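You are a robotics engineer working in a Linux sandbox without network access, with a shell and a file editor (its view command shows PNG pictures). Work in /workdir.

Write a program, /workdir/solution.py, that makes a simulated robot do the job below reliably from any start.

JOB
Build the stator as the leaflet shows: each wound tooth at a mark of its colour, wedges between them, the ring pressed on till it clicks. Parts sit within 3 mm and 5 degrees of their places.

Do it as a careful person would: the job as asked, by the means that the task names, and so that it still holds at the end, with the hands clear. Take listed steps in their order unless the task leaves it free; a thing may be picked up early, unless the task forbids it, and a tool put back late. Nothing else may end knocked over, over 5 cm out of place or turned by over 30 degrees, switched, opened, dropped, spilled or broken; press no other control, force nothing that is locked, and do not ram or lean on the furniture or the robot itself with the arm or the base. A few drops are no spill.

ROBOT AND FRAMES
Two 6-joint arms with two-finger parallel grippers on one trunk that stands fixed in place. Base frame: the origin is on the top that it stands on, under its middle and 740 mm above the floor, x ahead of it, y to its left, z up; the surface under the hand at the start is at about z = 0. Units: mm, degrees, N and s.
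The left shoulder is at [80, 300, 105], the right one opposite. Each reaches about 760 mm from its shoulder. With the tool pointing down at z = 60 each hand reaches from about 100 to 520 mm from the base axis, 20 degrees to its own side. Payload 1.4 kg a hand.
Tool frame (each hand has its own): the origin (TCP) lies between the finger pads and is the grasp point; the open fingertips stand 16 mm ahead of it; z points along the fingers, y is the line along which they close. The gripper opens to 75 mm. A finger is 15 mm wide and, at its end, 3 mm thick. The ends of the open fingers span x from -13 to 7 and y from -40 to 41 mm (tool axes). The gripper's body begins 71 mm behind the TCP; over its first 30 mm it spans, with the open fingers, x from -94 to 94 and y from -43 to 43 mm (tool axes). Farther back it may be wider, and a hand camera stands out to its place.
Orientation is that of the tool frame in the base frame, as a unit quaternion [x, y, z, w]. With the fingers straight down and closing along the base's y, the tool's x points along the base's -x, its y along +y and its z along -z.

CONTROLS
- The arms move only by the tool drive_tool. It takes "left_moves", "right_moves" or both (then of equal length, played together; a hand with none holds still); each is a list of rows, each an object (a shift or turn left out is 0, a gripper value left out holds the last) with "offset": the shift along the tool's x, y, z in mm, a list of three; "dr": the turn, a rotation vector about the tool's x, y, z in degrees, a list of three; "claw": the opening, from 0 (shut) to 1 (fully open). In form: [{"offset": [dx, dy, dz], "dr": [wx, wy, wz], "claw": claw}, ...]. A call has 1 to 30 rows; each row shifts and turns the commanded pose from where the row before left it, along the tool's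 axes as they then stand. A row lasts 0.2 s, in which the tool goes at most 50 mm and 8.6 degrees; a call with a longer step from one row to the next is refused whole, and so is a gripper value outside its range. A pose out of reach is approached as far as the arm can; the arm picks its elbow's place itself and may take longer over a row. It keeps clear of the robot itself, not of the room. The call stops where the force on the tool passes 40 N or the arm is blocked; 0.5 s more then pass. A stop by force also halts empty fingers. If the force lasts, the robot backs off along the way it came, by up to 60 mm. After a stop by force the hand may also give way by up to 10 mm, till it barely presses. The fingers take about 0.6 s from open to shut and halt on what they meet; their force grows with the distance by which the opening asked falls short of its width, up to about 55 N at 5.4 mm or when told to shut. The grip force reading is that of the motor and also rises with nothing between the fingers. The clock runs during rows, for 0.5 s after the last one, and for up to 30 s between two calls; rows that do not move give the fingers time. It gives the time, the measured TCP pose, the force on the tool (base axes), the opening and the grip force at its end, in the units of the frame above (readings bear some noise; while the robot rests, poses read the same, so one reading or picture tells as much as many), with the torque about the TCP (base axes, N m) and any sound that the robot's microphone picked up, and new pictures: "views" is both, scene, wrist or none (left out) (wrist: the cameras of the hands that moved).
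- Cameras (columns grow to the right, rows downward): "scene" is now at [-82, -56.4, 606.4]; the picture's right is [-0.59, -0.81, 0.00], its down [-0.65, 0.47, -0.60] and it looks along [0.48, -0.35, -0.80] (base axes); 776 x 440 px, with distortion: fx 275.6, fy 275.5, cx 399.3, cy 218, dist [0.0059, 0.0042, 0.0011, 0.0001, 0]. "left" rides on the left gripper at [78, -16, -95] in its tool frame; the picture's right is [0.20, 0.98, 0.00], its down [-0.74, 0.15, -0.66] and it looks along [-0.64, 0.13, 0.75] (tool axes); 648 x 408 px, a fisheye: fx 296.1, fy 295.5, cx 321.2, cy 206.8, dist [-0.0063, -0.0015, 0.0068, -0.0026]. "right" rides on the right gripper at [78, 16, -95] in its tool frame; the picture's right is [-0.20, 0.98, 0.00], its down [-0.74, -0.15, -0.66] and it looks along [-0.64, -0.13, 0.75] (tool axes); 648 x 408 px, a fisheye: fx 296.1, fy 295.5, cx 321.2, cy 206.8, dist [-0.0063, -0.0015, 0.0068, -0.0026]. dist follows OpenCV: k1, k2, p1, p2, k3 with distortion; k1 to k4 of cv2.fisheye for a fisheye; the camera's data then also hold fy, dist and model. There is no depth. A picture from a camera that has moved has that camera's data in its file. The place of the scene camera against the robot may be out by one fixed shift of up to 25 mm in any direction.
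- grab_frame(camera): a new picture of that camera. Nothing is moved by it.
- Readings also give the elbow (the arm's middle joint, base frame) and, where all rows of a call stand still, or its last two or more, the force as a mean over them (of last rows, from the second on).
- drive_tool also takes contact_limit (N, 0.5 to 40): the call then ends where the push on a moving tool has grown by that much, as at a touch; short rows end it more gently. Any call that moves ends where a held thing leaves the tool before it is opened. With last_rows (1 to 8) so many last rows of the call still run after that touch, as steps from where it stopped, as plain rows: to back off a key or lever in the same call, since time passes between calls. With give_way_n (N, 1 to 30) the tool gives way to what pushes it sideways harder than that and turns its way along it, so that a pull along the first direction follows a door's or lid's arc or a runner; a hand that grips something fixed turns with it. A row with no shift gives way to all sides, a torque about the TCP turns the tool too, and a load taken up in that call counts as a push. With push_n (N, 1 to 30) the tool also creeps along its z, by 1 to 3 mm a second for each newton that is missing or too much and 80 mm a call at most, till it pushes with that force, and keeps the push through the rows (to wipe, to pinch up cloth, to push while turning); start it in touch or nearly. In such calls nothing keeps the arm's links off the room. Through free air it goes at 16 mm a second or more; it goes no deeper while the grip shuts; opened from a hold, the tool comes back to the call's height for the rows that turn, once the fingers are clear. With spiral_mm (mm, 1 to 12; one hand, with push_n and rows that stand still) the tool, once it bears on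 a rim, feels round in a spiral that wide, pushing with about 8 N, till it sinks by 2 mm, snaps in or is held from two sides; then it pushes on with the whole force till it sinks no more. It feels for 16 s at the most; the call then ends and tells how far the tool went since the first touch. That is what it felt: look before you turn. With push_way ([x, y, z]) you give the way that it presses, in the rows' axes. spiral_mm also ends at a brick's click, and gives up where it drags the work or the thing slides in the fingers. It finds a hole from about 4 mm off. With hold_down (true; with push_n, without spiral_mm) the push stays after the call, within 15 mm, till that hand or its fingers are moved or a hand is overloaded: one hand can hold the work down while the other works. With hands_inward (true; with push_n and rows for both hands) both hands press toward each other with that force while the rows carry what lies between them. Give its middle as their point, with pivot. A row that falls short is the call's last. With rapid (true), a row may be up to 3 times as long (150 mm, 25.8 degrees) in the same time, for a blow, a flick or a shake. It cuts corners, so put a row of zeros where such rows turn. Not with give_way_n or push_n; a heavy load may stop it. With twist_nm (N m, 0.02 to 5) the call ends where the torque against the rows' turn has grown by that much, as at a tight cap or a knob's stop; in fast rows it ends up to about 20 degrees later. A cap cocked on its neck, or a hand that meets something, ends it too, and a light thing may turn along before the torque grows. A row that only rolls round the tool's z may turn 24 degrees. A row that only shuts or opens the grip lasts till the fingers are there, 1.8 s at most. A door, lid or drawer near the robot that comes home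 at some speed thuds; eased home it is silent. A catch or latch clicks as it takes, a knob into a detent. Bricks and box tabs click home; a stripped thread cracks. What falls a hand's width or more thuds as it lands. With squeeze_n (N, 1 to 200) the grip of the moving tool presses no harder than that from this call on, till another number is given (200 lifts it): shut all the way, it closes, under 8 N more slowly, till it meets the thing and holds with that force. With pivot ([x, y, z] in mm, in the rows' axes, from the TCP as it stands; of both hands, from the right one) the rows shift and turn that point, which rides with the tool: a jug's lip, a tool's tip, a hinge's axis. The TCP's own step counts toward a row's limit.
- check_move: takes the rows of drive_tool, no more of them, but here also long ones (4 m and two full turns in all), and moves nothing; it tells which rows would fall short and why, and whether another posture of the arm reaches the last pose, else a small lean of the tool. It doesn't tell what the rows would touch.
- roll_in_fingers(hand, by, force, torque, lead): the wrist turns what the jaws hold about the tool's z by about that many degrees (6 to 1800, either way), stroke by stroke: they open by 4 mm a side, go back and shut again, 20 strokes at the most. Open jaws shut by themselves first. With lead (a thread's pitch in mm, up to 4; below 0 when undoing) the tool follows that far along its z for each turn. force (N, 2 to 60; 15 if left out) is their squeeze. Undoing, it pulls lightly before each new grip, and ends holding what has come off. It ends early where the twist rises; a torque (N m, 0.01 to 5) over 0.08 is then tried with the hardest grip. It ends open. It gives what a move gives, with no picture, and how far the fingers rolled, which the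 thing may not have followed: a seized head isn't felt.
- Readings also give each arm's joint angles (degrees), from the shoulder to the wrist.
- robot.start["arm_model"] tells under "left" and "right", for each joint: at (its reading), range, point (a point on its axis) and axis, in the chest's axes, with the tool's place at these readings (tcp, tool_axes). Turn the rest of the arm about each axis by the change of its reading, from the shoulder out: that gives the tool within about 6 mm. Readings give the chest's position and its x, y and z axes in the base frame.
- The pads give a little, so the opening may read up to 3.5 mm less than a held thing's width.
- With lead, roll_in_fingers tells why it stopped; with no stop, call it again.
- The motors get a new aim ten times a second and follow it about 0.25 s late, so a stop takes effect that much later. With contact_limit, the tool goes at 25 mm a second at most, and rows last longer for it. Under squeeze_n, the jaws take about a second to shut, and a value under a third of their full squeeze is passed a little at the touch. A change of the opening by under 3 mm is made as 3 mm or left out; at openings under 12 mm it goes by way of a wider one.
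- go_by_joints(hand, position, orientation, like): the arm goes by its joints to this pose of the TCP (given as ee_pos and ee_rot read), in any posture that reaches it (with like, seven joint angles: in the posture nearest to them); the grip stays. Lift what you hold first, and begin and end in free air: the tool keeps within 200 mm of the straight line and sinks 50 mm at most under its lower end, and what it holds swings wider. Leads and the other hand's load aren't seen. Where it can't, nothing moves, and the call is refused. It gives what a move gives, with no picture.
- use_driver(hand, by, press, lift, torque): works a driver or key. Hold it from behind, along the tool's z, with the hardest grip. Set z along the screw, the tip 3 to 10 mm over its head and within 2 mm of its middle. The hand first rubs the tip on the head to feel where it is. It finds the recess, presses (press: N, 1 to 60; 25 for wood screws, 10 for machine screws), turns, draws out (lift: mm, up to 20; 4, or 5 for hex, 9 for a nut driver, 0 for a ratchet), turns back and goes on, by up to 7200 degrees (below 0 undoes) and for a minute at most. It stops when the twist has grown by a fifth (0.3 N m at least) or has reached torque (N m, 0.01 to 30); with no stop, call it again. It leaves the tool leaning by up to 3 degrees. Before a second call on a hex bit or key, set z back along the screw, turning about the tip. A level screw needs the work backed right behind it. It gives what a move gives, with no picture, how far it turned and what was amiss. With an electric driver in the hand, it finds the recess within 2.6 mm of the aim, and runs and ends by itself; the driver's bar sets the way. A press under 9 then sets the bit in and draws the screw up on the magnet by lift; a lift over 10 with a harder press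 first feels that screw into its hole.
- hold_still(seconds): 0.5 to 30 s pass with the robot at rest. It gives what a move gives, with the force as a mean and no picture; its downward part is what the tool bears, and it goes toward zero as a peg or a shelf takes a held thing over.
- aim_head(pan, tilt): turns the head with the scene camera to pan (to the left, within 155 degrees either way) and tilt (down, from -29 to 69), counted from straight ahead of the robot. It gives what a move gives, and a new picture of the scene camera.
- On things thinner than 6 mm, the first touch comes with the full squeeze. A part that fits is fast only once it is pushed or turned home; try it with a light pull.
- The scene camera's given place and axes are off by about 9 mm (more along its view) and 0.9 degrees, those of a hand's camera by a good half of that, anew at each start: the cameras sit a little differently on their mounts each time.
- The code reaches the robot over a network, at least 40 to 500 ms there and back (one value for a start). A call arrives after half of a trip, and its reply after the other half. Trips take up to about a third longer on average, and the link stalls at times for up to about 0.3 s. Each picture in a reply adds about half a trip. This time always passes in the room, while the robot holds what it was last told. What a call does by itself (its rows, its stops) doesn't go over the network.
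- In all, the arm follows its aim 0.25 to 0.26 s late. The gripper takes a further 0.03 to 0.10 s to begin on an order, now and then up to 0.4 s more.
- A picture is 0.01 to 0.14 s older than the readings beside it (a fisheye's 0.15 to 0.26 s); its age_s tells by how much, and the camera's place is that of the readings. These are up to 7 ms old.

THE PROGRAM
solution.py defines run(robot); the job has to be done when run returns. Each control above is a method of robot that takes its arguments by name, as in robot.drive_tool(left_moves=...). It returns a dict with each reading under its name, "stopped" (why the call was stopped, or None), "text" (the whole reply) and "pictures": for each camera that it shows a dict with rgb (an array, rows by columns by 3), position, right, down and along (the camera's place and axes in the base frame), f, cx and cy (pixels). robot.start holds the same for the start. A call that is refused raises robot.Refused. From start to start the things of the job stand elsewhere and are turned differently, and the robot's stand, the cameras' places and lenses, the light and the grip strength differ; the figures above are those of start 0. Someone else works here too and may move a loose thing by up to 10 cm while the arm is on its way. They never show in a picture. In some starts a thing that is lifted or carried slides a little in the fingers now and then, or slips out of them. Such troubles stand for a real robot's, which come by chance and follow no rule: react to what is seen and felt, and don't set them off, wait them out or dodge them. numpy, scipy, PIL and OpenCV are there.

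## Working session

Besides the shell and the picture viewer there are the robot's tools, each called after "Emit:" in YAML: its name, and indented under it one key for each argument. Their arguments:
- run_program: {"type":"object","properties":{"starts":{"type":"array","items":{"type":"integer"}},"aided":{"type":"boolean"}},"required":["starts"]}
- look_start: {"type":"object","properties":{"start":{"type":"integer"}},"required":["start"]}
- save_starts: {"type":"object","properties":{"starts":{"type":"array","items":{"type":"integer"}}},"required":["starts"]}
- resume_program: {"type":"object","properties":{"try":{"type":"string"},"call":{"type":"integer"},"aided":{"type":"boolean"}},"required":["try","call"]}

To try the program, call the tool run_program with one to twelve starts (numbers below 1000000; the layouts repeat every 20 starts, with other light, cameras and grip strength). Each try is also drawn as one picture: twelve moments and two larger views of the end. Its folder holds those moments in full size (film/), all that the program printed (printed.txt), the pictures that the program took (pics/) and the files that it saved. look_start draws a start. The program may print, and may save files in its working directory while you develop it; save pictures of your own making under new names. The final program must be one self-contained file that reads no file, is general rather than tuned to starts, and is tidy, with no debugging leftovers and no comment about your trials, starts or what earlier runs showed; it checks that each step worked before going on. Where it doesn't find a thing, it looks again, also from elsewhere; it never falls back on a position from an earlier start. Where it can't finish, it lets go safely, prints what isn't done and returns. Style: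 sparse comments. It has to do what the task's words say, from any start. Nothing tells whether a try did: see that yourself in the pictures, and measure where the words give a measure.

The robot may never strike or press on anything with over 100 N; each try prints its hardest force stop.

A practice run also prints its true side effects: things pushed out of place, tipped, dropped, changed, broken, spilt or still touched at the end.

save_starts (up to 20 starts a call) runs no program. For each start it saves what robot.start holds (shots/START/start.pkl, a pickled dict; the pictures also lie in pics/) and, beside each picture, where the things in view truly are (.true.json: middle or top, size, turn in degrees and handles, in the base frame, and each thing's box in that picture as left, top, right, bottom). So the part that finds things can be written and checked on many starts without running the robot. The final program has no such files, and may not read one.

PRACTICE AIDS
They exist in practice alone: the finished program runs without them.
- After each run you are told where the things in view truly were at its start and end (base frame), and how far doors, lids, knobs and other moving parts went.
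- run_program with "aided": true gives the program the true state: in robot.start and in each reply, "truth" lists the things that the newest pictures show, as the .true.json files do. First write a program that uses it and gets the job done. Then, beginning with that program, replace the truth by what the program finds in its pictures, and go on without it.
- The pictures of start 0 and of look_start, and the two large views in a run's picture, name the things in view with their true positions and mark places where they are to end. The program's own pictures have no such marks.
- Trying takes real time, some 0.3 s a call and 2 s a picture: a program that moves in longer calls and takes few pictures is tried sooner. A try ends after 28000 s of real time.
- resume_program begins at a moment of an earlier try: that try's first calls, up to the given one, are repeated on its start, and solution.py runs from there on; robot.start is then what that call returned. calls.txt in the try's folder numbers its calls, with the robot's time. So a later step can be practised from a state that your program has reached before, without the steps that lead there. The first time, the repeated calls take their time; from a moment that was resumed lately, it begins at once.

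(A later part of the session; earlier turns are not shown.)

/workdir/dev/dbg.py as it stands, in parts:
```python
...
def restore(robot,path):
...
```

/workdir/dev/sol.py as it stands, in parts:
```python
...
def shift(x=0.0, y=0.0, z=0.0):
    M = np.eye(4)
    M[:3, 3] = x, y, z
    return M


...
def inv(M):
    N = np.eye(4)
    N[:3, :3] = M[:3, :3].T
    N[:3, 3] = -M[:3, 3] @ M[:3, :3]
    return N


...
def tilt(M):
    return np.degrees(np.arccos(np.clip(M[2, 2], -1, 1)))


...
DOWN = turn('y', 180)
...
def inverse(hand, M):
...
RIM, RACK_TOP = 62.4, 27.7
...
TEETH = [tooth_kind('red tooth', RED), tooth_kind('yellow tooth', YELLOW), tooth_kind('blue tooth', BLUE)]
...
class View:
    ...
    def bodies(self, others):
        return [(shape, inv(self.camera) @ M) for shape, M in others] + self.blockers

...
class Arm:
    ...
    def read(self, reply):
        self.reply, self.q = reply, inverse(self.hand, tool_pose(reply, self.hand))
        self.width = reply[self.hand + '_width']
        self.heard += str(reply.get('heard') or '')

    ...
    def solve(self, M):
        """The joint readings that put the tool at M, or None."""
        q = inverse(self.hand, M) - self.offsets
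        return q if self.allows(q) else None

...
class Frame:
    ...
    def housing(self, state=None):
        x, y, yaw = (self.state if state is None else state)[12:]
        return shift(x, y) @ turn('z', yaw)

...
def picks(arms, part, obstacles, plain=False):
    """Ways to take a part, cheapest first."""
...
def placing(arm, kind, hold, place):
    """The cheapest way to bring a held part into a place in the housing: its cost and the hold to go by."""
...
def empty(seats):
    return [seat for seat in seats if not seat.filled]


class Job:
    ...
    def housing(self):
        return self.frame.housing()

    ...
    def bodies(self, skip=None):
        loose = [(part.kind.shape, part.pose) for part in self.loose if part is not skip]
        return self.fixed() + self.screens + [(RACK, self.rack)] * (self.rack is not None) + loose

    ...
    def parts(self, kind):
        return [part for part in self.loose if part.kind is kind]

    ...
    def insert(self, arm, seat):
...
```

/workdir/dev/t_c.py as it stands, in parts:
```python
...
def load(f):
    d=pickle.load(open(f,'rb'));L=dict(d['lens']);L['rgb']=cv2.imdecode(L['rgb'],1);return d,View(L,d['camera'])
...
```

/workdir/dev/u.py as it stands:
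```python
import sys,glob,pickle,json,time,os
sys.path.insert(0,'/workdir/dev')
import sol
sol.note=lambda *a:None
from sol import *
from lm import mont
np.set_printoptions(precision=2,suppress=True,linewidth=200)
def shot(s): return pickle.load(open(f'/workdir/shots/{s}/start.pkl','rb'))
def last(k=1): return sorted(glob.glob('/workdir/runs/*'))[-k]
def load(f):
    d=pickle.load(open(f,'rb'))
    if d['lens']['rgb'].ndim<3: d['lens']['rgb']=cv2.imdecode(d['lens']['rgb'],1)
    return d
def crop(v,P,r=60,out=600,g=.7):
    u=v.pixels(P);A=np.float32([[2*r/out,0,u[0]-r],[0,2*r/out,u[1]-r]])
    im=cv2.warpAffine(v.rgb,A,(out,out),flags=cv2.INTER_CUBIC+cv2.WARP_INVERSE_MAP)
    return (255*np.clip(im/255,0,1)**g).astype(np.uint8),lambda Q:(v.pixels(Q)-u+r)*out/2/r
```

View /tmp/a.png

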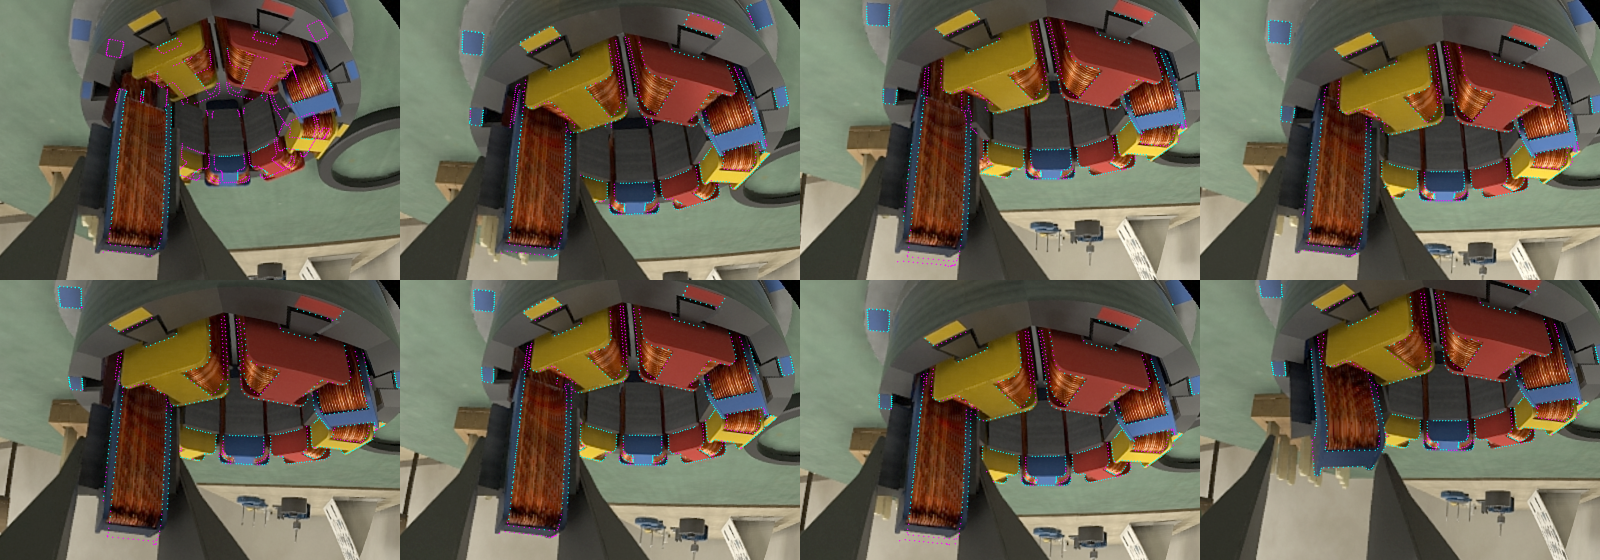

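```bash
cd /workdir/dev; export OMP_NUM_THREADS=1; cat fake.py | head -30; ls ../runs/066_start1038/state*; cat > /tmp/t2.py <<'E'
import sys,pickle,glob
sys.path.insert(0,'/workdir/dev')
exec(open('/workdir/dev/sol.py').read());exec(open('/workdir/dev/dbg.py').read())
st0=pickle.load(open(sorted(glob.glob('/workdir/shots/*/start.pkl'))[0],'rb'))
class R:
    start=st0
    def grab_frame(s,camera): return st0
job=restore(R(),'/workdir/runs/066_start1038/state_32.pkl')
part=job.parts(TEETH[2])[0];seat=empty(job.steps[2])[0]
for p in picks(job.arms,part,job.bodies(part))[:40]:
    c,h=placing(p.arm,part.kind,p.hold,job.housing@seat.pose)
    goal=shift(z=RIM-21.4)@job.housing@seat.pose;q=inverse(p.arm.hand,goal@inv(h))-p.arm.offsets
    if p.final: print(p.arm.hand,'w',p.width,'cost %.1f'%p.cost,'tilt %.0f'%tilt(p.tool@DOWN),'q',p.arm.solve(p.tool).round(),'placing %.1f'%c,q.round())
E
python /tmp/t2.py
```

```text
from u import *
class FA(Arm):
    def __init__(s,h): s.hand=h;s.base=BASE[h];s.offsets=np.zeros(6);s.lag=np.zeros(6);s.held=s.hold=None;s.width=40;s.aloft=s.parked=True;s.q=PARKED.copy();s.steepest=87.4;s.span=0;s.leaflet=None
    def possible(s,path): return True
def fakejob(path):
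    K=TEETH+[WEDGES,RINGS];d=pickle.load(open(path,'rb'))
    import sol;A=sol.Arm;sol.Arm=lambda r,h:FA(h);job=Job(None);sol.Arm=A
    job.frame=Frame(job.arms,np.eye(4));job.frame.state=d['state']
    for k,a in enumerate(job.arms): a.offsets=d['state'][6*k:6*k+6]
    job.rack,job.pockets,job.heading=d['rack'],d['pockets'],d['heading']
    job.free,job.mat=[np.unpackbits(d[k])[:GROUND[...,0].size].reshape(GROUND.shape[:2])>0 for k in('free','mat')]
    job.loose=[Part(K[k],M,p) for k,M,p in d['loose']]
    for st,f in zip(job.steps,d['filled']):
        for s,x in zip(st,f): s.filled=x
    job.use=lambda arm:arm;job.leaflet=d.get('leaflet')
    if job.leaflet is None:
        e=load(os.path.dirname(path)+'/v001_survey.pkl');v=View(e['lens'],e['camera']);job.leaflet=find_leaflet(v,find_mat(v))
    for a in job.arms: a.leaflet=job.leaflet
    return job
../runs/066_start1038/state_32.pkl
../runs/066_start1038/state_60.pkl
left w 38 cost 0.0 tilt 0 q [-74.  -8. 128.  56.  -3. -61.] placing inf [-57.  67.  13.  96.  -3. -29.]
left w 38 cost 0.0 tilt 0 q [-53. -15. 133.  57.  -3.  98.] placing inf [-53.  64.  13.  99.  -3. 147.]
right w 38 cost 0.0 tilt 0 q [ 74.  46.  57.  77.  -1. -28.] placing 0.0 [32. 22. 85. 74. -0. 64.]
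left w 38 cost 2.0 tilt 10 q [-67. -13. 130.  54. -12. -68.] placing inf [-56.  65.  13.  89.  -8. -30.]
right w 38 cost 2.0 tilt 10 q [ 76.  36.  74.  62.  -6. -30.] placing 0.0 [27. 18. 89. 70.  9. 68.]
left w 38 cost 2.7 tilt 10 q [-80.  -2. 124.  59.   5. -54.] placing inf [-59.  69.  13. 103.   1. -27.]
left w 38 cost 2.7 tilt 10 q [-44. -15. 135.  55. -13.  89.] placing inf [-51.  52.  35.  80.  -9. 146.]
left w 38 cost 3.4 tilt 10 q [-62. -13. 130.  61.   6. 107.] placing inf [-55.  65.  13. 106.   1. 149.]
left w 38 cost 4.0 tilt 20 q [-58. -16. 133.  53. -23. -76.] placing 10.9 [-54.  63.  13.  82. -13. -30.]
right w 38 cost 4.0 tilt 20 q [ 79.  27.  88.  48. -11. -30.] placing 0.0 [22. 15. 93. 66. 19. 73.]
left w 38 cost 6.0 tilt 30 q [-50. -16. 134.  53. -33. -85.] placing 2.0 [-52.  49.  40.  60. -19. -30.]
left w 38 cost 7.8 tilt 20 q [-85.   5. 121.  63.  12. -48.] placing inf [-60.  71.  13. 109.   5. -25.]
left w 38 cost 7.8 tilt 20 q [-36. -12. 137.  53. -23.  80.] placing inf [-49.  39.  62.  58. -15. 145.]
right w 38 cost 8.7 tilt 31 q [ 83.  23.  96.  39. -22. -33.] placing 0.0 [17. 13. 97. 64. 29. 77.]
right w 38 cost 10.3 tilt 30 q [ 81.  20. 100.  34. -17. -31.] placing 0.0 [17. 13. 97. 64. 29. 77.]
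right w 38 cost 10.5 tilt 14 q [ 69.  53.  48.  84.  13. -23.] placing 0.0 [36. 26. 80. 79. -9. 60.]
```

```bash
cd /workdir && cmp solution.py /tmp/solution_064.py && echo same && diff -r src /tmp/src_064 && echo srcsame; ls | head -50; ls -d */064_* 2>/dev/null | head -20; wc -l solution.py src/*
```

```text
same
srcsame
a.png
dev
pics
runs
shots
solution.py
src
start0
runs/064_start1020
runs/064_start1021
runs/064_start1023
runs/064_start1025
runs/064_start1027
runs/064_start1029
runs/064_start1031
runs/064_start1032
runs/064_start1034
runs/064_start1035
runs/064_start1038
runs/064_start1039
  2081 solution.py
   122 src/a_geom.py
   199 src/b_shapes.py
   171 src/c_vision.py
   366 src/d_arm.py
   218 src/e_find.py
   148 src/f_plan.py
   890 src/g_job.py
  4195 total
```

```bash
cd /workdir && ls runs/064_start1025 runs/064_start1025/film; cat dev/mo.py; cat src/f_plan.py
```

```text
runs/064_start1025:
calls.txt
film
film.png
pics
printed.txt
solution.py

runs/064_start1025/film:
00_0s.png
01_36s.png
02_86s.png
03_114s.png
04_172s.png
05_241s.png
06_334s.png
07_460s.png
08_629s.png
09_738s.png
10_867s.png
11_1003s.png
import sys,cv2,numpy as np,glob
# mo.py OUT cols file[:x,y,w,h]...
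out,cols=sys.argv[1],int(sys.argv[2]);L=[]
for a in sys.argv[3:]:
    f,_,c=a.partition(':');f=sorted(glob.glob(f))[0];im=cv2.imread(f)
    if c: x,y,w,h=map(int,c.split(','));im=im[y:y+h,x:x+w]
    W=1300//cols;im=cv2.resize(im,(W,int(im.shape[0]*W/im.shape[1])),interpolation=cv2.INTER_AREA);cv2.putText(im,f.split('/')[-1][:14],(4,14),0,.5,(255,255,255),1);L.append(im)
h=max(i.shape[0] for i in L);L=[np.pad(i,((0,h-i.shape[0]),(0,0),(0,0))) for i in L];L+=[L[0]*0]*(-len(L)%cols)
cv2.imwrite(out,np.vstack([np.hstack(L[k:k+cols]) for k in range(0,len(L),cols)]))


# ---------------------------------------------------------------- planning

PAD = shift(3, 0, -10)  # from the middle of the pads to the TCP
POLE = np.array([-10.0, 0])
POSTS = np.array([POLE, BASE['left'][:2], BASE['right'][:2]])
FEET = [(Shape([(arc(radius, range(0, 360, 30), (0, height)), NONE)]), shift(*spot))
        for spot, radius, height in zip([POLE, *POSTS], (62, 42, 44, 44), (50, 110, 60, 60))]
RELAY = 16  # the cost of putting a part down on the way


class Seat:
    """A place in the housing's frame."""

    def __init__(self, kind, pose):
        self.kind, self.pose, self.filled = kind, pose, False

    def amiss(self, error, window):
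        """Whether a part that stands so against it is too far off. A tooth can only be too high."""
        miss = moved(error, self.kind.shape.middle)
        return max(np.linalg.norm(miss), 0.6 * tilt(error)) > window if self.kind is WEDGES else miss[2] > window


class Pick:
    """One way to take a part; hold is the part's pose in the tool frame once the fingers have squared it."""

    def __init__(self, kind, cost, arm, tool, hold, opening, width, final):
        self.cost, self.arm, self.tool, self.hold = cost, arm, tool, hold
        self.opening, self.width, self.final = opening, width, final
        self.middle, self.way_out = apply(hold, kind.shape.middle), []

    def like(self, other, within=12):
        return (other is not None and self.arm is other.arm and twist(self.tool, other.tool) < within
                and np.linalg.norm(self.middle - other.middle) < 2 * within)


def arm_clear(arm, q, obstacles):
    balls = bulk(arm.hand, q + arm.offsets)[:9]
    lowest = balls[:, 2].min()
    return (lowest > 50 and room(balls, obstacles if lowest < CLEAR + 35 else arm.screens, 50) > 45
            and room(apply(arm.pose_at(q), PALM), arm.screens) > 0)


def crowding(arm, M):
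    """How far the gripper reaches into the space round the arm's base or the camera's pole."""
    base, pole = distance_matrix([arm.base[:2], POLE], apply(M, hand_points(50))[:, :2]).min(1)
    return max(0, 62 - base, 25 - pole)


def strain(q):
    return max(0, abs(q[5]) - 104) / 2 + max(0, abs(q[5]) - 112) * 2 + max(0, 50 - q[2]) / 5


def end_on(part, tool):
    """By how many degrees the hand's camera looks too nearly along the part to measure it well."""
    return max(0, 32 - np.degrees(np.arccos(min(1, abs(part.pose[:3, 2] @ tool[:3, :3] @ (0.63, 0, -0.77))))))


def picks(arms, part, obstacles, plain=False):
    """Ways to take a part, cheapest first."""
    upright, lies = part.kind.upright(part.pose), abs(part.pose[2, 2]) < 0.9
    swings = {0: 0, 10: 2, 20: 4, 30: 6, 42: 8} if upright else {50: 0, 56: 3, 62: 8, 90: 0}
    swings, skews = ({min(swings): 0}, (0, 5, -5)) if plain else (swings, (0, 5, -5, 10, -10, 15, -15))
    reach = part.kind.shape.radius + 170
    near = [(shape, M) for shape, M in obstacles + FEET if apart(M, part.pose) < shape.radius + reach]
    found, floor, pose = [], part.heights[0], part.pose
    if part.flat:  # both fingertips have to reach the ground
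        pose, skews = pose @ turn('z', np.degrees(np.arctan(-pose[2, 0] / pose[2, 1]))), (0,)
    grips = [grip for grip in part.kind.grips if grip[-1] or not (plain and upright)]
    for twin, (frame, width, cost, final), flip, swing in itertools.product(
            part.kind.twins, grips, (0, 180), sorted({*swings, *(-swing for swing in swings)})):
        pads = pose @ twin @ frame @ turn('z', flip) @ turn('y', swing) @ DOWN
        if pads[2, 2] > (-0.7 if lies else -0.5):
            continue
        points = hand_points(width + 15)
        pads = shift(z=max(0, floor + 1.5 - apply(pads @ PAD, points[:50])[:, 2].min())) @ pads
        for arm in arms:
            for skew in skews:
                tool = pads @ turn('x', skew) @ PAD
                q = arm.solve(tool)
                if q is None or crowding(arm, tool) > 30 or apply(tool, PALM)[:, 2].min() < floor + 8:
                    continue
                gap = min(room(apply(tool @ shift(z=-back), points), near) for back in (0, 20, 40))
                if gap > -5 and arm_clear(arm, q, obstacles):
                    total = (cost + swings[abs(swing)] + abs(skew) / 3 + skew ** 2 / 25 + strain(q)
                             + max(0, 5 - gap) ** 2 / 3 + crowding(arm, tool) + end_on(part, pads) * 12 / width)
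                    found.append(Pick(part.kind, total, arm, tool, inv(pads @ PAD) @ pose, width + 15 + abs(skew) / 3,
                                      width, final and abs(swing) < part.kind.swing))
                    roomy = np.linalg.norm(tool[:2, 3] - arm.base[:2]) > 160 and not crowding(arm, tool @ shift(z=-30))
                    if gap > 5 and roomy:
                        break
    return sorted(found, key=lambda pick: pick.cost)


def way_out(pick, part, away, obstacles):
    """Joint readings that lift a gripped part clear, aslant along away if there is room."""
    arm, load = pick.arm, apply(pick.hold, part.kind.shape.corners)
    points, low = np.vstack([load, hand_points(pick.width)]), apply(inv(pick.tool), arm.lowest(pick.tool, load))
    for slope, side in itertools.product((1.2, 0.6), (0, 35, -35)) if away.any() else ():
        step = apply(turn('z', side), slope * away) + (0, 0, 1)
        poses = [shift(*step * height + (0, 0, 10)) @ pick.tool for height in (0, 12, 24, 36, 48, 60)]
        path = [arm.joints(M, apply(M, low)) for M in poses]
        if min(room(apply(arm.pose_at(q), points), obstacles) for q in path[1:]) > 7:
            return path + arm.climb(arm.pose_at(path[-1]), load)
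    return arm.climb(pick.tool, load)


def placing(arm, kind, hold, place):
    """The cheapest way to bring a held part into a place in the housing: its cost and the hold to go by."""
    best = np.inf, hold
    for twin in kind.equals:
        goal = shift(z=kind.mouth - apply(place, kind.nose)[2]) @ place
        tool = goal @ inv(hold @ twin)
        leant = arm.leaning(tool, 14, apply(goal, kind.nose)) if tool[2, 2] < -0.5 else None
        if leant is not None:
            lean = tilt(leant @ inv(tool))
            cost = lean / 2 + max(0, lean - 4) ** 2 / 1.5 + strain(arm.solve(leant)) + crowding(arm, leant)
            if cost < best[0]:
                best = cost, hold @ twin
    return best


def fingering(arm, frames):
    """Ways to press the shut fingertips on the origin of one of the frames, as cost and pose, cheapest first."""
    found = []
    for frame in frames:
        M = arm.leaning(shift(z=20) @ frame @ DOWN @ shift(*-TIP), 40, frame[:3, 3] + (0, 0, 20))
        q = None if M is None else arm.solve(shift(z=-20) @ M)
        if q is not None and arm.allows(q + arm.bend(q, 20)):
            found.append((tilt(M @ DOWN) ** 2 / 80 + strain(q) + np.abs(arm.bend(q, 5)[3:]).sum(), arm.pose_at(q)))
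    return sorted(found, key=lambda each: each[0])


def stances(arms, ring, obstacles):
    """Ways for both hands to press on opposite points of the ring with the arms well apart, best first."""
    found, fingers = [], finger_points(0)
    for angle in range(30, 151, 15):
        ways = []
        for arm, side in zip(arms, (angle, angle + 180)):
            frames = [shift(*ring[:3, 3]) @ turn('z', side) @ shift(81.5, 0, 15) @ turn('y', lean) @ turn('z', yaw)
                      for lean in (0, 10, 20) for yaw in (60, 90, 120, -60, -90, -120)]
            ways.append([(cost + (8 - room(apply(M, fingers), obstacles, 8)) ** 2 / 3, M, bulk(arm.hand, arm.solve(M)))
                         for cost, M in fingering(arm, frames)])
        pairs = [(a[0] + b[0] + max(0, 160 - distance_matrix(a[2], b[2]).min()) ** 2 / 60, a[1], b[1])
                 for a, b in itertools.product(*ways)]
        found += sorted(pairs, key=lambda each: each[0])[:1]
    return [poses for _, *poses in sorted(found, key=lambda each: each[0])]
```

```bash
cd /workdir && sed -n 1,450p src/g_job.py
```

```text
# ---------------------------------------------------------------- the job

PATIENCE = 16  # tries without progress
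KNOCKS = 3  # blocked journeys
SLIPS = [shift(x, 0, z + 10) @ turn('y', angle) @ shift(z=-10)  # how a part may have moved between the pads
         for x, z, angle in itertools.product((0, -5, 5), (0, -5, 5, 11), (0, -7, 7, -14, 14, -23, 23, -34, 34))]
ASTRAY = [shift(x, 0, z + 10) @ turn('y', angle) @ shift(z=-10)  # how a part may stand off its place
          for x, z, angle in itertools.product((0, -8, 8), range(0, 57, 7), (0, -8, 8, -18, 18, -30))]


def empty(seats):
    return [seat for seat in seats if not seat.filled]


class Job:
    def __init__(self, robot):
        self.robot, self.arms = robot, [Arm(robot, 'left'), Arm(robot, 'right')]
        self.frame, self.prepared = None, False
        self.mat = self.free = None
        self.rack, self.heading, self.screens = None, None, []
        self.votes = 0  # the evidence that the thick edges in the rack point along its heading
        self.loose, self.pockets = [], list(POCKETS)
        self.setbacks, self.mishaps = [], []
        self.reviewed, self.faults = False, []  # whether the stator is as it was last gone over, and what was amiss
        self.presses = itertools.count()
        self.steps = [[Seat(kind, slot) for slot in SLOTS[first::3]] for first, kind in enumerate(TEETH)]
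        self.steps.append([Seat(WEDGES, turn('z', 20 + 40 * k) @ shift(57.2, 0, 8)) for k in range(9)])
        self.steps.append([Seat(RINGS, shift(z=55.5))])

    # ------------------------------------------------------------ what is where

    @property
    def housing(self):
        return self.frame.housing()

    @property
    def clicked(self):
        return self.steps[-1][0].filled and any('snap' in arm.heard for arm in self.arms)

    def stator(self, housing=None, skip=None):
        housing = self.housing if housing is None else housing
        return [(seat.kind.shape, housing @ seat.pose) for step in self.steps for seat in step
                if seat.filled and seat is not skip]

    def fixed(self):
        return [(HOUSING, self.housing)] + self.stator()

    def bodies(self, skip=None):
        loose = [(part.kind.shape, part.pose) for part in self.loose if part is not skip]
        return self.fixed() + self.screens + [(RACK, self.rack)] * (self.rack is not None) + loose

    def place_rack(self, M):
        if M is not None:
            self.loose += [Part(WEDGES, None, pocket) for pocket in self.pockets]
            self.move_rack(M if self.heading is None or M[:3, 0] @ self.heading > 0 else M @ turn('z', 180))

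    def move_rack(self, M):
        self.rack, self.heading = M, M[:3, 0]
        for part in self.loose:
            if part.pocket is not None:
                part.pose = M @ part.pocket @ turn('z', 180 * (self.votes < 0))

    def forget(self):
        """Forgets where the loose parts are, but for those in the rack."""
        self.loose = [part for part in self.loose if part.pocket is not None]

    def add(self, part):
        self.loose = [other for other in self.loose if other.pocket is not None or not part.overlaps(other)] + [part]

    def strike(self, part):
        self.loose.remove(part)
        self.pockets = [pocket for pocket in self.pockets if pocket is not part.pocket]

    def scene(self):
        picture = self.robot.grab_frame(camera='scene')['pictures']['scene']
        return View(picture, camera_pose(picture))

    def prepare(self):
        for arm in self.arms:
            learnt = arm.learn_mount()
            arm.park()
            if not (learnt or arm.learn_mount()):
                raise Trouble(f'the {arm.hand} hand does not see its fingers')
        for pan in (0, 40, -40, None):
            fit = find_housing(self.scene())
            if fit.score > 0.3:
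                break
            if pan is None:
                raise Trouble('the housing is not in sight')
            self.robot.aim_head(pan=pan, tilt=55)
        self.frame = Frame(self.arms, fit.pose)
        for arm in sorted(self.arms, key=lambda arm: np.linalg.norm(arm.base - fit.pose[:3, 3])):
            self.acquaint(self.use(arm))
        self.prepared = True

    def viewpoint(self, arm, point, roll=0, distance=130):
        """A pose from which the hand's camera sees a point."""
        point = np.array(point, float)
        for back in range(distance, 500, 30):
            M = shift(*point) @ turn('z', bearing(point - arm.base) + roll) @ DOWN @ shift(z=-back)
            M = arm.leaning(M, 60, point)
            if M is not None and M[2, 3] > CLEAR + 35 and not crowding(arm, M) and arm.leeway(arm.solve(M)) > 50:
                return M
        raise Trouble('a place is out of sight')

    def acquaint(self, arm):
        """Learns an arm's joint offsets from how it sees the housing."""
        seen = 0
        for roll in (-70, 0, 70):
            arm.travel(self.viewpoint(arm, apply(self.housing, (0, 0, 40)), roll, 150), 75)
            view = arm.look()
            fit = find_housing(view, self.stator())
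            if fit.score > 0.4:
                self.frame.learn(arm, view, fit)
                seen += 1
        if not seen:
            raise Trouble(f'the {arm.hand} hand does not see the housing')

    def use(self, arm):
        for other in self.arms:
            if other is not arm:
                other.park()
        return arm

    def nearest(self, point):
        return min(self.arms, key=lambda arm: np.linalg.norm(arm.base - point))

    def parts(self, kind):
        return [part for part in self.loose if part.kind is kind]

    def failures(self, part):
        """The picks that came to nothing at a part's place; None stands for a try that did not get that far."""
        return [pick for spot, pick in self.setbacks if np.linalg.norm(part.middle - spot) < 25]

    def missing(self):
        """The kinds of which fewer parts are known than are needed."""
        return [step[0].kind for step in self.steps if len(empty(step)) > len(self.parts(step[0].kind))]

    def notice(self, view, kinds, region):
        """Takes over the loose parts that a picture shows in a region of the ground."""
        region, others = region & self.mat & ~disc(self.housing[:2, 3], 95), self.fixed()
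        if WEDGES in kinds and self.rack is None and self.pockets:
            self.place_rack(find_rack(view, self.pockets, region, others))
        if self.rack is not None:
            others += [(RACK, self.rack)] + [(WEDGE, part.pose) for part in self.loose if part.pocket is not None]
        sought = [kind for kind in kinds if kind is not WEDGES or WEDGES in self.missing()]
        for part in find_loose(view, sought, region, others):
            self.add(part)

    def survey(self, kind):
        """Finds the loose parts anew, at least one of the given kind."""
        for arm in self.arms:
            arm.park()
        view = self.scene()
        fit = find_housing(view, self.stator())
        if fit.score > 0.25:
            view.camera = shift(*self.housing[:3, 3] - fit.pose[:3, 3]) @ view.camera
        self.mat, self.free = find_mat(view), view.overhead(GROUND, 0, view.maps[MAT]) > 0.3
        self.screens = self.arms[0].screens = self.arms[1].screens = find_screens(view, self.mat)
        self.forget()
        self.notice(view, self.missing(), self.mat)
        note('survey', self, view)
        self.search(kind)

    def search(self, kind):
        """Looks with the hands' cameras, first where things went wrong and then all over the mat."""
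        def wanted():
            return all(len(self.failures(part)) > 2 for part in self.parts(kind))

        def scan(arm):
            view = arm.look()
            self.notice(view, self.missing(), disc(view.camera[:2, 3], 450))
            note('search', self, view)

        rack = [self.rack[:3, 3]] if kind is WEDGES and self.rack is not None else []
        for roll, spot in itertools.product((-60, 60), rack + self.mishaps[:-4:-1]):
            with contextlib.suppress(Trouble):
                if wanted():
                    arm = self.use(self.nearest(spot))
                    arm.travel(self.viewpoint(arm, spot, roll, 160), 75)
                    scan(arm)
        hint = np.mean([part.middle for part in self.loose if part.kind in TEETH] + [self.housing[:3, 3]], 0)
        lookouts = [(arm.base + apply(turn('z', yaw + roll / 4.5), (300, 0, 0)), arm, np.r_[yaw, LOOKOUT, roll])
                    for arm in self.arms for yaw in (-55, -18, 18, 55) for roll in (-90, 90)]
        for spot, arm, q in sorted(lookouts, key=lambda each: np.linalg.norm(each[0] - hint)):
            if wanted() and self.mat[disc(spot, 120)].any() and arm.leeway(q) > 50:
                self.use(arm).withdraw(q)
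                scan(arm)

    def inspect(self, arm, part):
        """Brings the poses of a part and of its neighbours up to date from the hand's camera."""
        view, spot = arm.look(), part.middle
        if part.pocket is not None:
            return self.inspect_rack(view, part)
        worth, M = locate(view, part.kind, spot, 35, self.bodies(part))
        note('inspect', view, part, worth, M)
        self.loose.remove(part)
        self.notice(view, {part.kind, *[step[0].kind for step in self.steps[:3] if empty(step)]}, disc(spot, 140))
        if worth < max(part.kind.least, 0.25 if M is None or abs(M[2, 2]) > 0.9 else 0.15):
            others = [other for other in self.parts(part.kind) if other.pocket is None]
            found = min(others, key=lambda other: np.linalg.norm(other.middle - spot), default=None)
            if found is None or np.linalg.norm(found.middle - spot) > 140:
                raise Trouble(f'the {part.kind.name} is not where it was')
            M = found.pose
        self.update(view, part, M)

    def update(self, view, part, M):
        """Gives a part a new pose, with a tooth's cap at the end that the pictures speak for."""
        agreement, part.pose = M[:3, 2] @ part.pose[:3, 2], M
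        self.add(part)
        if part.kind.capped:
            evidence = cap_evidence(view, part.kind, M, self.bodies(part)) + part.trust * agreement
            note('cap', view, part, M, evidence, self)
            part.pose, part.trust = M @ part.kind.twins[int(evidence < 0)], min(abs(evidence), 100)

    def see_end(self, arm, part):
        """Looks at a tooth from beyond one of its ends, where the cap or the bare winding shows."""
        axis, found = part.pose[:3, 2], []
        for side, roll in itertools.product((120, -120), range(-90, 91, 45)):
            with contextlib.suppress(Trouble):
                M = self.viewpoint(arm, part.middle + side * axis * (1, 1, 0), roll, 110)
                camera = M @ arm.mount
                found.append((np.abs([axis, camera[:3, 2]] @ unit(part.middle - camera[:3, 3])).sum(), M))
        if found:
            arm.travel(max(found, key=lambda each: each[0])[1], 75)
            view, guesses = arm.look(), [part.pose @ twin for twin in part.kind.twins]
            self.update(view, part, match(view, part.kind.shape, guesses, 20, self.bodies(part))[0][1])

    def inspect_rack(self, view, part):
        shapes, others = [rack_shape(self.pockets, yaw) for yaw in (0, 180)], self.fixed()
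        guess = match(view, shapes[0], [self.rack @ turn('z', yaw) for yaw in (0, -6, 6)], 40, others)[0][1]
        fits = [Fit([(view, shape)], guess, (10, 10, 4, 1, 1, 5), others) for shape in shapes]
        if max(fit.score for fit in fits) < 0.35:
            self.rack, self.loose = None, []
            raise Trouble('the rack is not where it was')
        self.votes += fits[0].score - fits[1].score
        self.move_rack(fits[int(self.votes < 0)].pose)
        fit = Fit([(view, WEDGE)], part.pose, (2, 2, 1, 1, 1, 3), self.bodies(part), (5, 3, 2))
        note('rack', view, part, fit, fits, shapes[int(self.votes < 0)], self)
        if fit.score < 0.4:
            self.strike(part)
            raise Trouble('a wedge is not in its pocket')
        part.pose = fit.pose

    # ------------------------------------------------------------ choosing

    def direct(self, part, seats):
        """For each seat, the cost of bringing the part there, or else onto its foot, with one plain pick."""
        costs = np.full(len(seats), 40.0)
        for pick, (k, seat) in itertools.product(picks(self.arms, part, self.bodies(part), True), enumerate(seats)):
            if pick.cost < costs[k] and part.kind.standable(pick.hold):
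                onward = placing(pick.arm, part.kind, pick.hold, self.housing @ seat.pose)[0] if pick.final else RELAY
                costs[k] = min(costs[k], pick.cost + pick.arm.parked + onward)
        return costs

    def choose(self, seats):
        """The next part and its seat, such that the other parts find seats too."""
        parts = self.parts(seats[0].kind)
        if not parts:
            raise Trouble(f'no {seats[0].kind.name} in sight')
        costs = np.array([self.direct(part, seats) + 25 * len(self.failures(part)) for part in parts])
        i, j = min(zip(*linear_sum_assignment(costs)), key=lambda pair: costs[pair])
        return parts[i], seats[j]

    def spots(self, part):
        """Free places on the mat to put a part down, those between the arms first."""
        gap = cv2.distanceTransform(np.uint8(cv2.medianBlur(np.uint8(self.free), 5)), cv2.DIST_L2, 5) * CELL
        circles = [(post, 130) for post in POSTS]
        for shape, M in self.bodies(part):
            if shape is LEAFLET:
                circles += [(apply(M, (40, y, 0)), 130) for y in range(-200, 201, 100)]
            elif shape is not WALL:
                circles.append((apply(M, shape.middle), 0.8 * shape.radius))
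        for middle, radius in circles:
            gap = np.minimum(gap, np.linalg.norm(GROUND - middle[:2], axis=2) - radius)
        reach = np.array([np.linalg.norm(GROUND - arm.base[:2], axis=2) for arm in self.arms])
        merit = np.minimum(gap, 90) - np.maximum(reach.max(0) - 420, 0) / 10 + 100
        merit *= (gap > 0.8 * part.kind.shape.radius + 10) & (reach.min(0) < 430) & (GROUND[..., 0] > 100)
        return list(itertools.islice(peaks(merit, 1, 60), 14))

    def stands(self, part, arm, hold):
        """Poses on the mat in which the arm can leave a part, upright if the hold allows, each with its cost."""
        kind, obstacles, posts = part.kind, self.bodies(part), [POLE, arm.base[:2] * (1, -1)]
        lying = [rest @ twin for rest, twin in itertools.product(kind.rests, kind.twins) if abs(rest[2, 2]) < 0.9]
        rests, flattest = (kind.equals[:2], -0.4) if kind.standable(hold) else (lying, -0.7)
        for spot, rest, yaw in itertools.product(self.spots(part), rests, range(0, 360, 30)):
            there = shift(*spot) @ turn('z', yaw) @ rest
            tool = there @ inv(hold)
            q = arm.solve(tool) if tool[2, 2] < flattest else None
            if q is None or crowding(arm, tool) or distance_matrix(bulk(arm.hand, q)[5:, :2], posts).min() < 130:
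                continue
            points = apply(tool, hand_points(55))
            if points[:, 2].min() > -1 and room(points, obstacles) > 8 and arm_clear(arm, q, obstacles):
                yield strain(q), there

    def stopovers(self, part, arm, hold, seats):
        """The stands, ranked by how well the part can be taken from there for one of the seats."""
        found = []
        for cost, there in itertools.islice(self.stands(part, arm, hold), 60):
            found.append((cost + (self.direct(Part(part.kind, there), seats).min() if seats else 0), there))
            if sum(each[0] < 5 for each in found) > 3:
                break
        return sorted(found, key=lambda each: each[0])

    def plan(self, part, seat, seats, last):
        """A pick, like the last one if that will do, and the seat it leads to; None if it leads to the table."""
        rounds = [(self.arms, margin) for margin in (14, 7, 0)]
        for arms, margin in rounds if last is None else [([last.arm], 14), *rounds]:
            found = self.cheapest(part, seat, seats, last, arms, margin)
            if found:
                return found
        raise Trouble(f'no way to bring a {part.kind.name} to its place')

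    def cheapest(self, part, seat, seats, last, arms, margin):
        relay, failed = RELAY * (2 if part.kind is WEDGES else 1), self.failures(part)
        queue = [(pick.cost + 12 * sum(pick.like(other, 25) for other in failed)
                  + (pick.arm.parked if last is None else 15 * (not pick.like(last)) + 10 * (pick.arm is not last.arm)),
                  k, pick, None, None) for k, pick in enumerate(picks(arms, part, self.bodies(part)))]
        heapq.heapify(queue)
        while queue:
            total, k, pick, cost, goal = heapq.heappop(queue)
            if cost is None:
                costs = [placing(pick.arm, part.kind, pick.hold, self.housing @ each.pose)[0] + 8 * (each is not seat)
                         if pick.final else np.inf for each in seats]
                detour = relay * (1 if part.kind.standable(pick.hold) else 2 + abs(pick.hold[2, 2]))
                heapq.heappush(queue, (total + min(*costs, detour), k, pick, min(costs), seats[np.argmin(costs)]))
            elif self.feasible(part, pick, min(4, margin) if pick.like(last) else margin):
                stands = self.stopovers(part, pick.arm, pick.hold, seats) if cost > relay else []
                if stands and stands[0][0] + relay < cost:
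                    return pick, None
                if cost < np.inf:
                    return pick, goal
        return None

    def feasible(self, part, pick, margin):
        """Whether the arm reaches all the way and keeps a margin from the robot's own body."""
        arm = pick.arm
        away = np.r_[min((pick.tool[:2, 3] - spot for spot in POSTS), key=np.linalg.norm), 0]
        cramped = np.linalg.norm(away) < 150 and part.pocket is None
        try:
            ready = self.ready(pick)
            pick.way_out = way_out(pick, part, unit(away) * cramped, self.bodies(part))
            path = arm.line(ready, pick.tool) + pick.way_out
            route = arm.route(ready)
        except Trouble:
            return False
        if not all(arm_clear(arm, q, self.bodies(part)) for q in arm.climb(ready) + path):
            return False
        if distance_matrix([ready[:2, 3], pick.tool[:2, 3]], POSTS).min() > 250:
            return True
        nearer = [inverse(arm.hand, shift(*-unit(away) * margin) @ arm.pose_at(q)) for q in path]
        return self.use(arm).possible(route + path + list(np.clip(nearer, LOWEST, HIGHEST - 2)))

    # ------------------------------------------------------------ handling

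    @staticmethod
    def ready(pick):
        back = (CLEAR - 5 - apply(pick.tool, (0, 0, 16))[2]) / -pick.tool[2, 2]
        return pick.arm.pose_at(pick.arm.joints(pick.tool @ shift(z=-back), apply(pick.tool, (0, 0, 16 - back))))

    def approach(self, part, pick):
        """Sets the open fingers round a part."""
        arm, tool, (ground, top) = pick.arm, pick.tool, part.heights
        over = tool @ shift(z=tool[2, 3] - top - 24)
        over = arm.pose_at(arm.joints(over, apply(over, TIP)))
        arm.slide(over, opening=pick.opening)
        low = top - part.middle[2] < 28
        if low:  # it was last seen from far above
            view, shape, others = arm.look(), part.kind.shape, self.bodies(part)
            share, guess = match(view, shape, [part.pose], 15, others)[0]
            fit = Fit([(view, shape)], guess, resting(part.kind, guess), others, (12, 8, 5, 3, 2))
            note('closer', view, part, fit, share)
            if share < 0.1 and fit.score < 0.3:
                raise Trouble(f'the {part.kind.name} is no longer there')
            if fit.score > 0.4:
                miss = shift(*(apply(fit.pose @ inv(part.pose) @ tool, TIP) - apply(tool, TIP))[:2])
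                over, tool = miss @ over, miss @ tool
        arm.settle(over, TIP, 2.0, 5)
        if part.flat:  # its thin edge would slide under a fingertip that is off the ground
            arm.touch_down(tool, ground, 8)
            return
        if part.kind is RINGS:  # held too deep, a fingertip would rest on the housing
            tool = shift(z=arm.touch_down(tool, 0, 15)) @ tool
        arm.slide(tool, 8 if low else 15)
        if not arm.settle(tool, (0, 0, 10), 2.0, 2.5) and arm.pose[2, 3] > tool[2, 3] + 4:
            raise Trouble(f'a finger has landed on the {part.kind.name}')

    def take(self, part, seat, seats):
        pick = None
        for looks in range(6):
            pick, goal = self.plan(part, seat, seats, pick)
            arm, ready = pick.arm, self.ready(pick)
            note('plan', part, pick, goal, self)
            if looks and np.linalg.norm(arm.pose[:3, 3] - ready[:3, 3]) < 8 + 4 * looks and twist(arm.pose, ready) < 12:
                break
            self.use(arm).travel(ready, pick.opening)
            self.inspect(arm, part)
            if part.kind.capped and part.trust < 60 and not looks:
                self.see_end(arm, part)
        else:
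            raise Trouble(f'the {part.kind.name} cannot be made out')
        self.setbacks[-1] = part.middle, pick
        self.approach(part, pick)
        arm.grip(0)
        note('grip', arm, pick)
        if abs(arm.width - pick.width) > 5:
            arm.grip(pick.opening)
            raise Trouble(f'the {part.kind.name} was not gripped')
        self.strike(part)
        arm.held, arm.hold, arm.span = part, pick.hold, arm.width
        arm.move(pick.way_out)
        arm.rise()
        return arm, goal

    def measure(self, arm, view):
        """Finds out how the part lies in the fingers."""
        kind, others = arm.held.kind, self.fixed()
        fit = Fit([(view, kind.shape)], arm.pose @ arm.hold, (3, 3, 4, 3, 3, 3), others)
        for hold in [arm.hold] + [arm.hold @ turn('z', 180)] * (kind is not RINGS):  # it may be back to front
            if fit.score < kind.crisp:
                fit = likeliest(view, kind.shape, fit, [arm.pose @ slip @ hold for slip in SLIPS], others, 1.15)
        note('held', view, arm, fit, self)
        if fit.score > 0.3:
            arm.hold = inv(arm.pose) @ fit.pose
        return fit.score > 0.3

    def fit_housing(self, view, *others):
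        shape, others = HOUSING, [*self.stator(), *others]
        if self.steps[-1][0].filled:  # the ring hides the marks on the rim
            shape, others = WOUND, [(each, M) for each, M in others if each in (WEDGE, RING)]
        return Fit([(view, shape)], self.housing, (5, 5, 5, 0.7, 0.7, 0.7), others)

    def sight(self, arm):
        """Measures the held part and the housing in one picture; returns the housing's pose as the arm sees it."""
        view = arm.look()
        if not self.measure(arm, view):
            raise Trouble(f'the {arm.held.kind.name} cannot be made out in the fingers')
        fit = self.fit_housing(view, (arm.held.kind.shape, arm.pose @ arm.hold))
        note('sight', view, arm, fit, self)
        return fit.pose if fit.score > 0.4 else self.housing

    def insert(self, arm, seat):
        arm.hold = placing(arm, seat.kind, arm.hold, self.housing @ seat.pose)[1]
        entry = Entry(self, arm, seat, self.housing)
        for each in self.arms:
            each.heard = ''
        arm.travel(entry.aim(entry.top))
        for entry.aside in (0, 0, 0, 1.2, -1.2, -2.4, 2.4):
```

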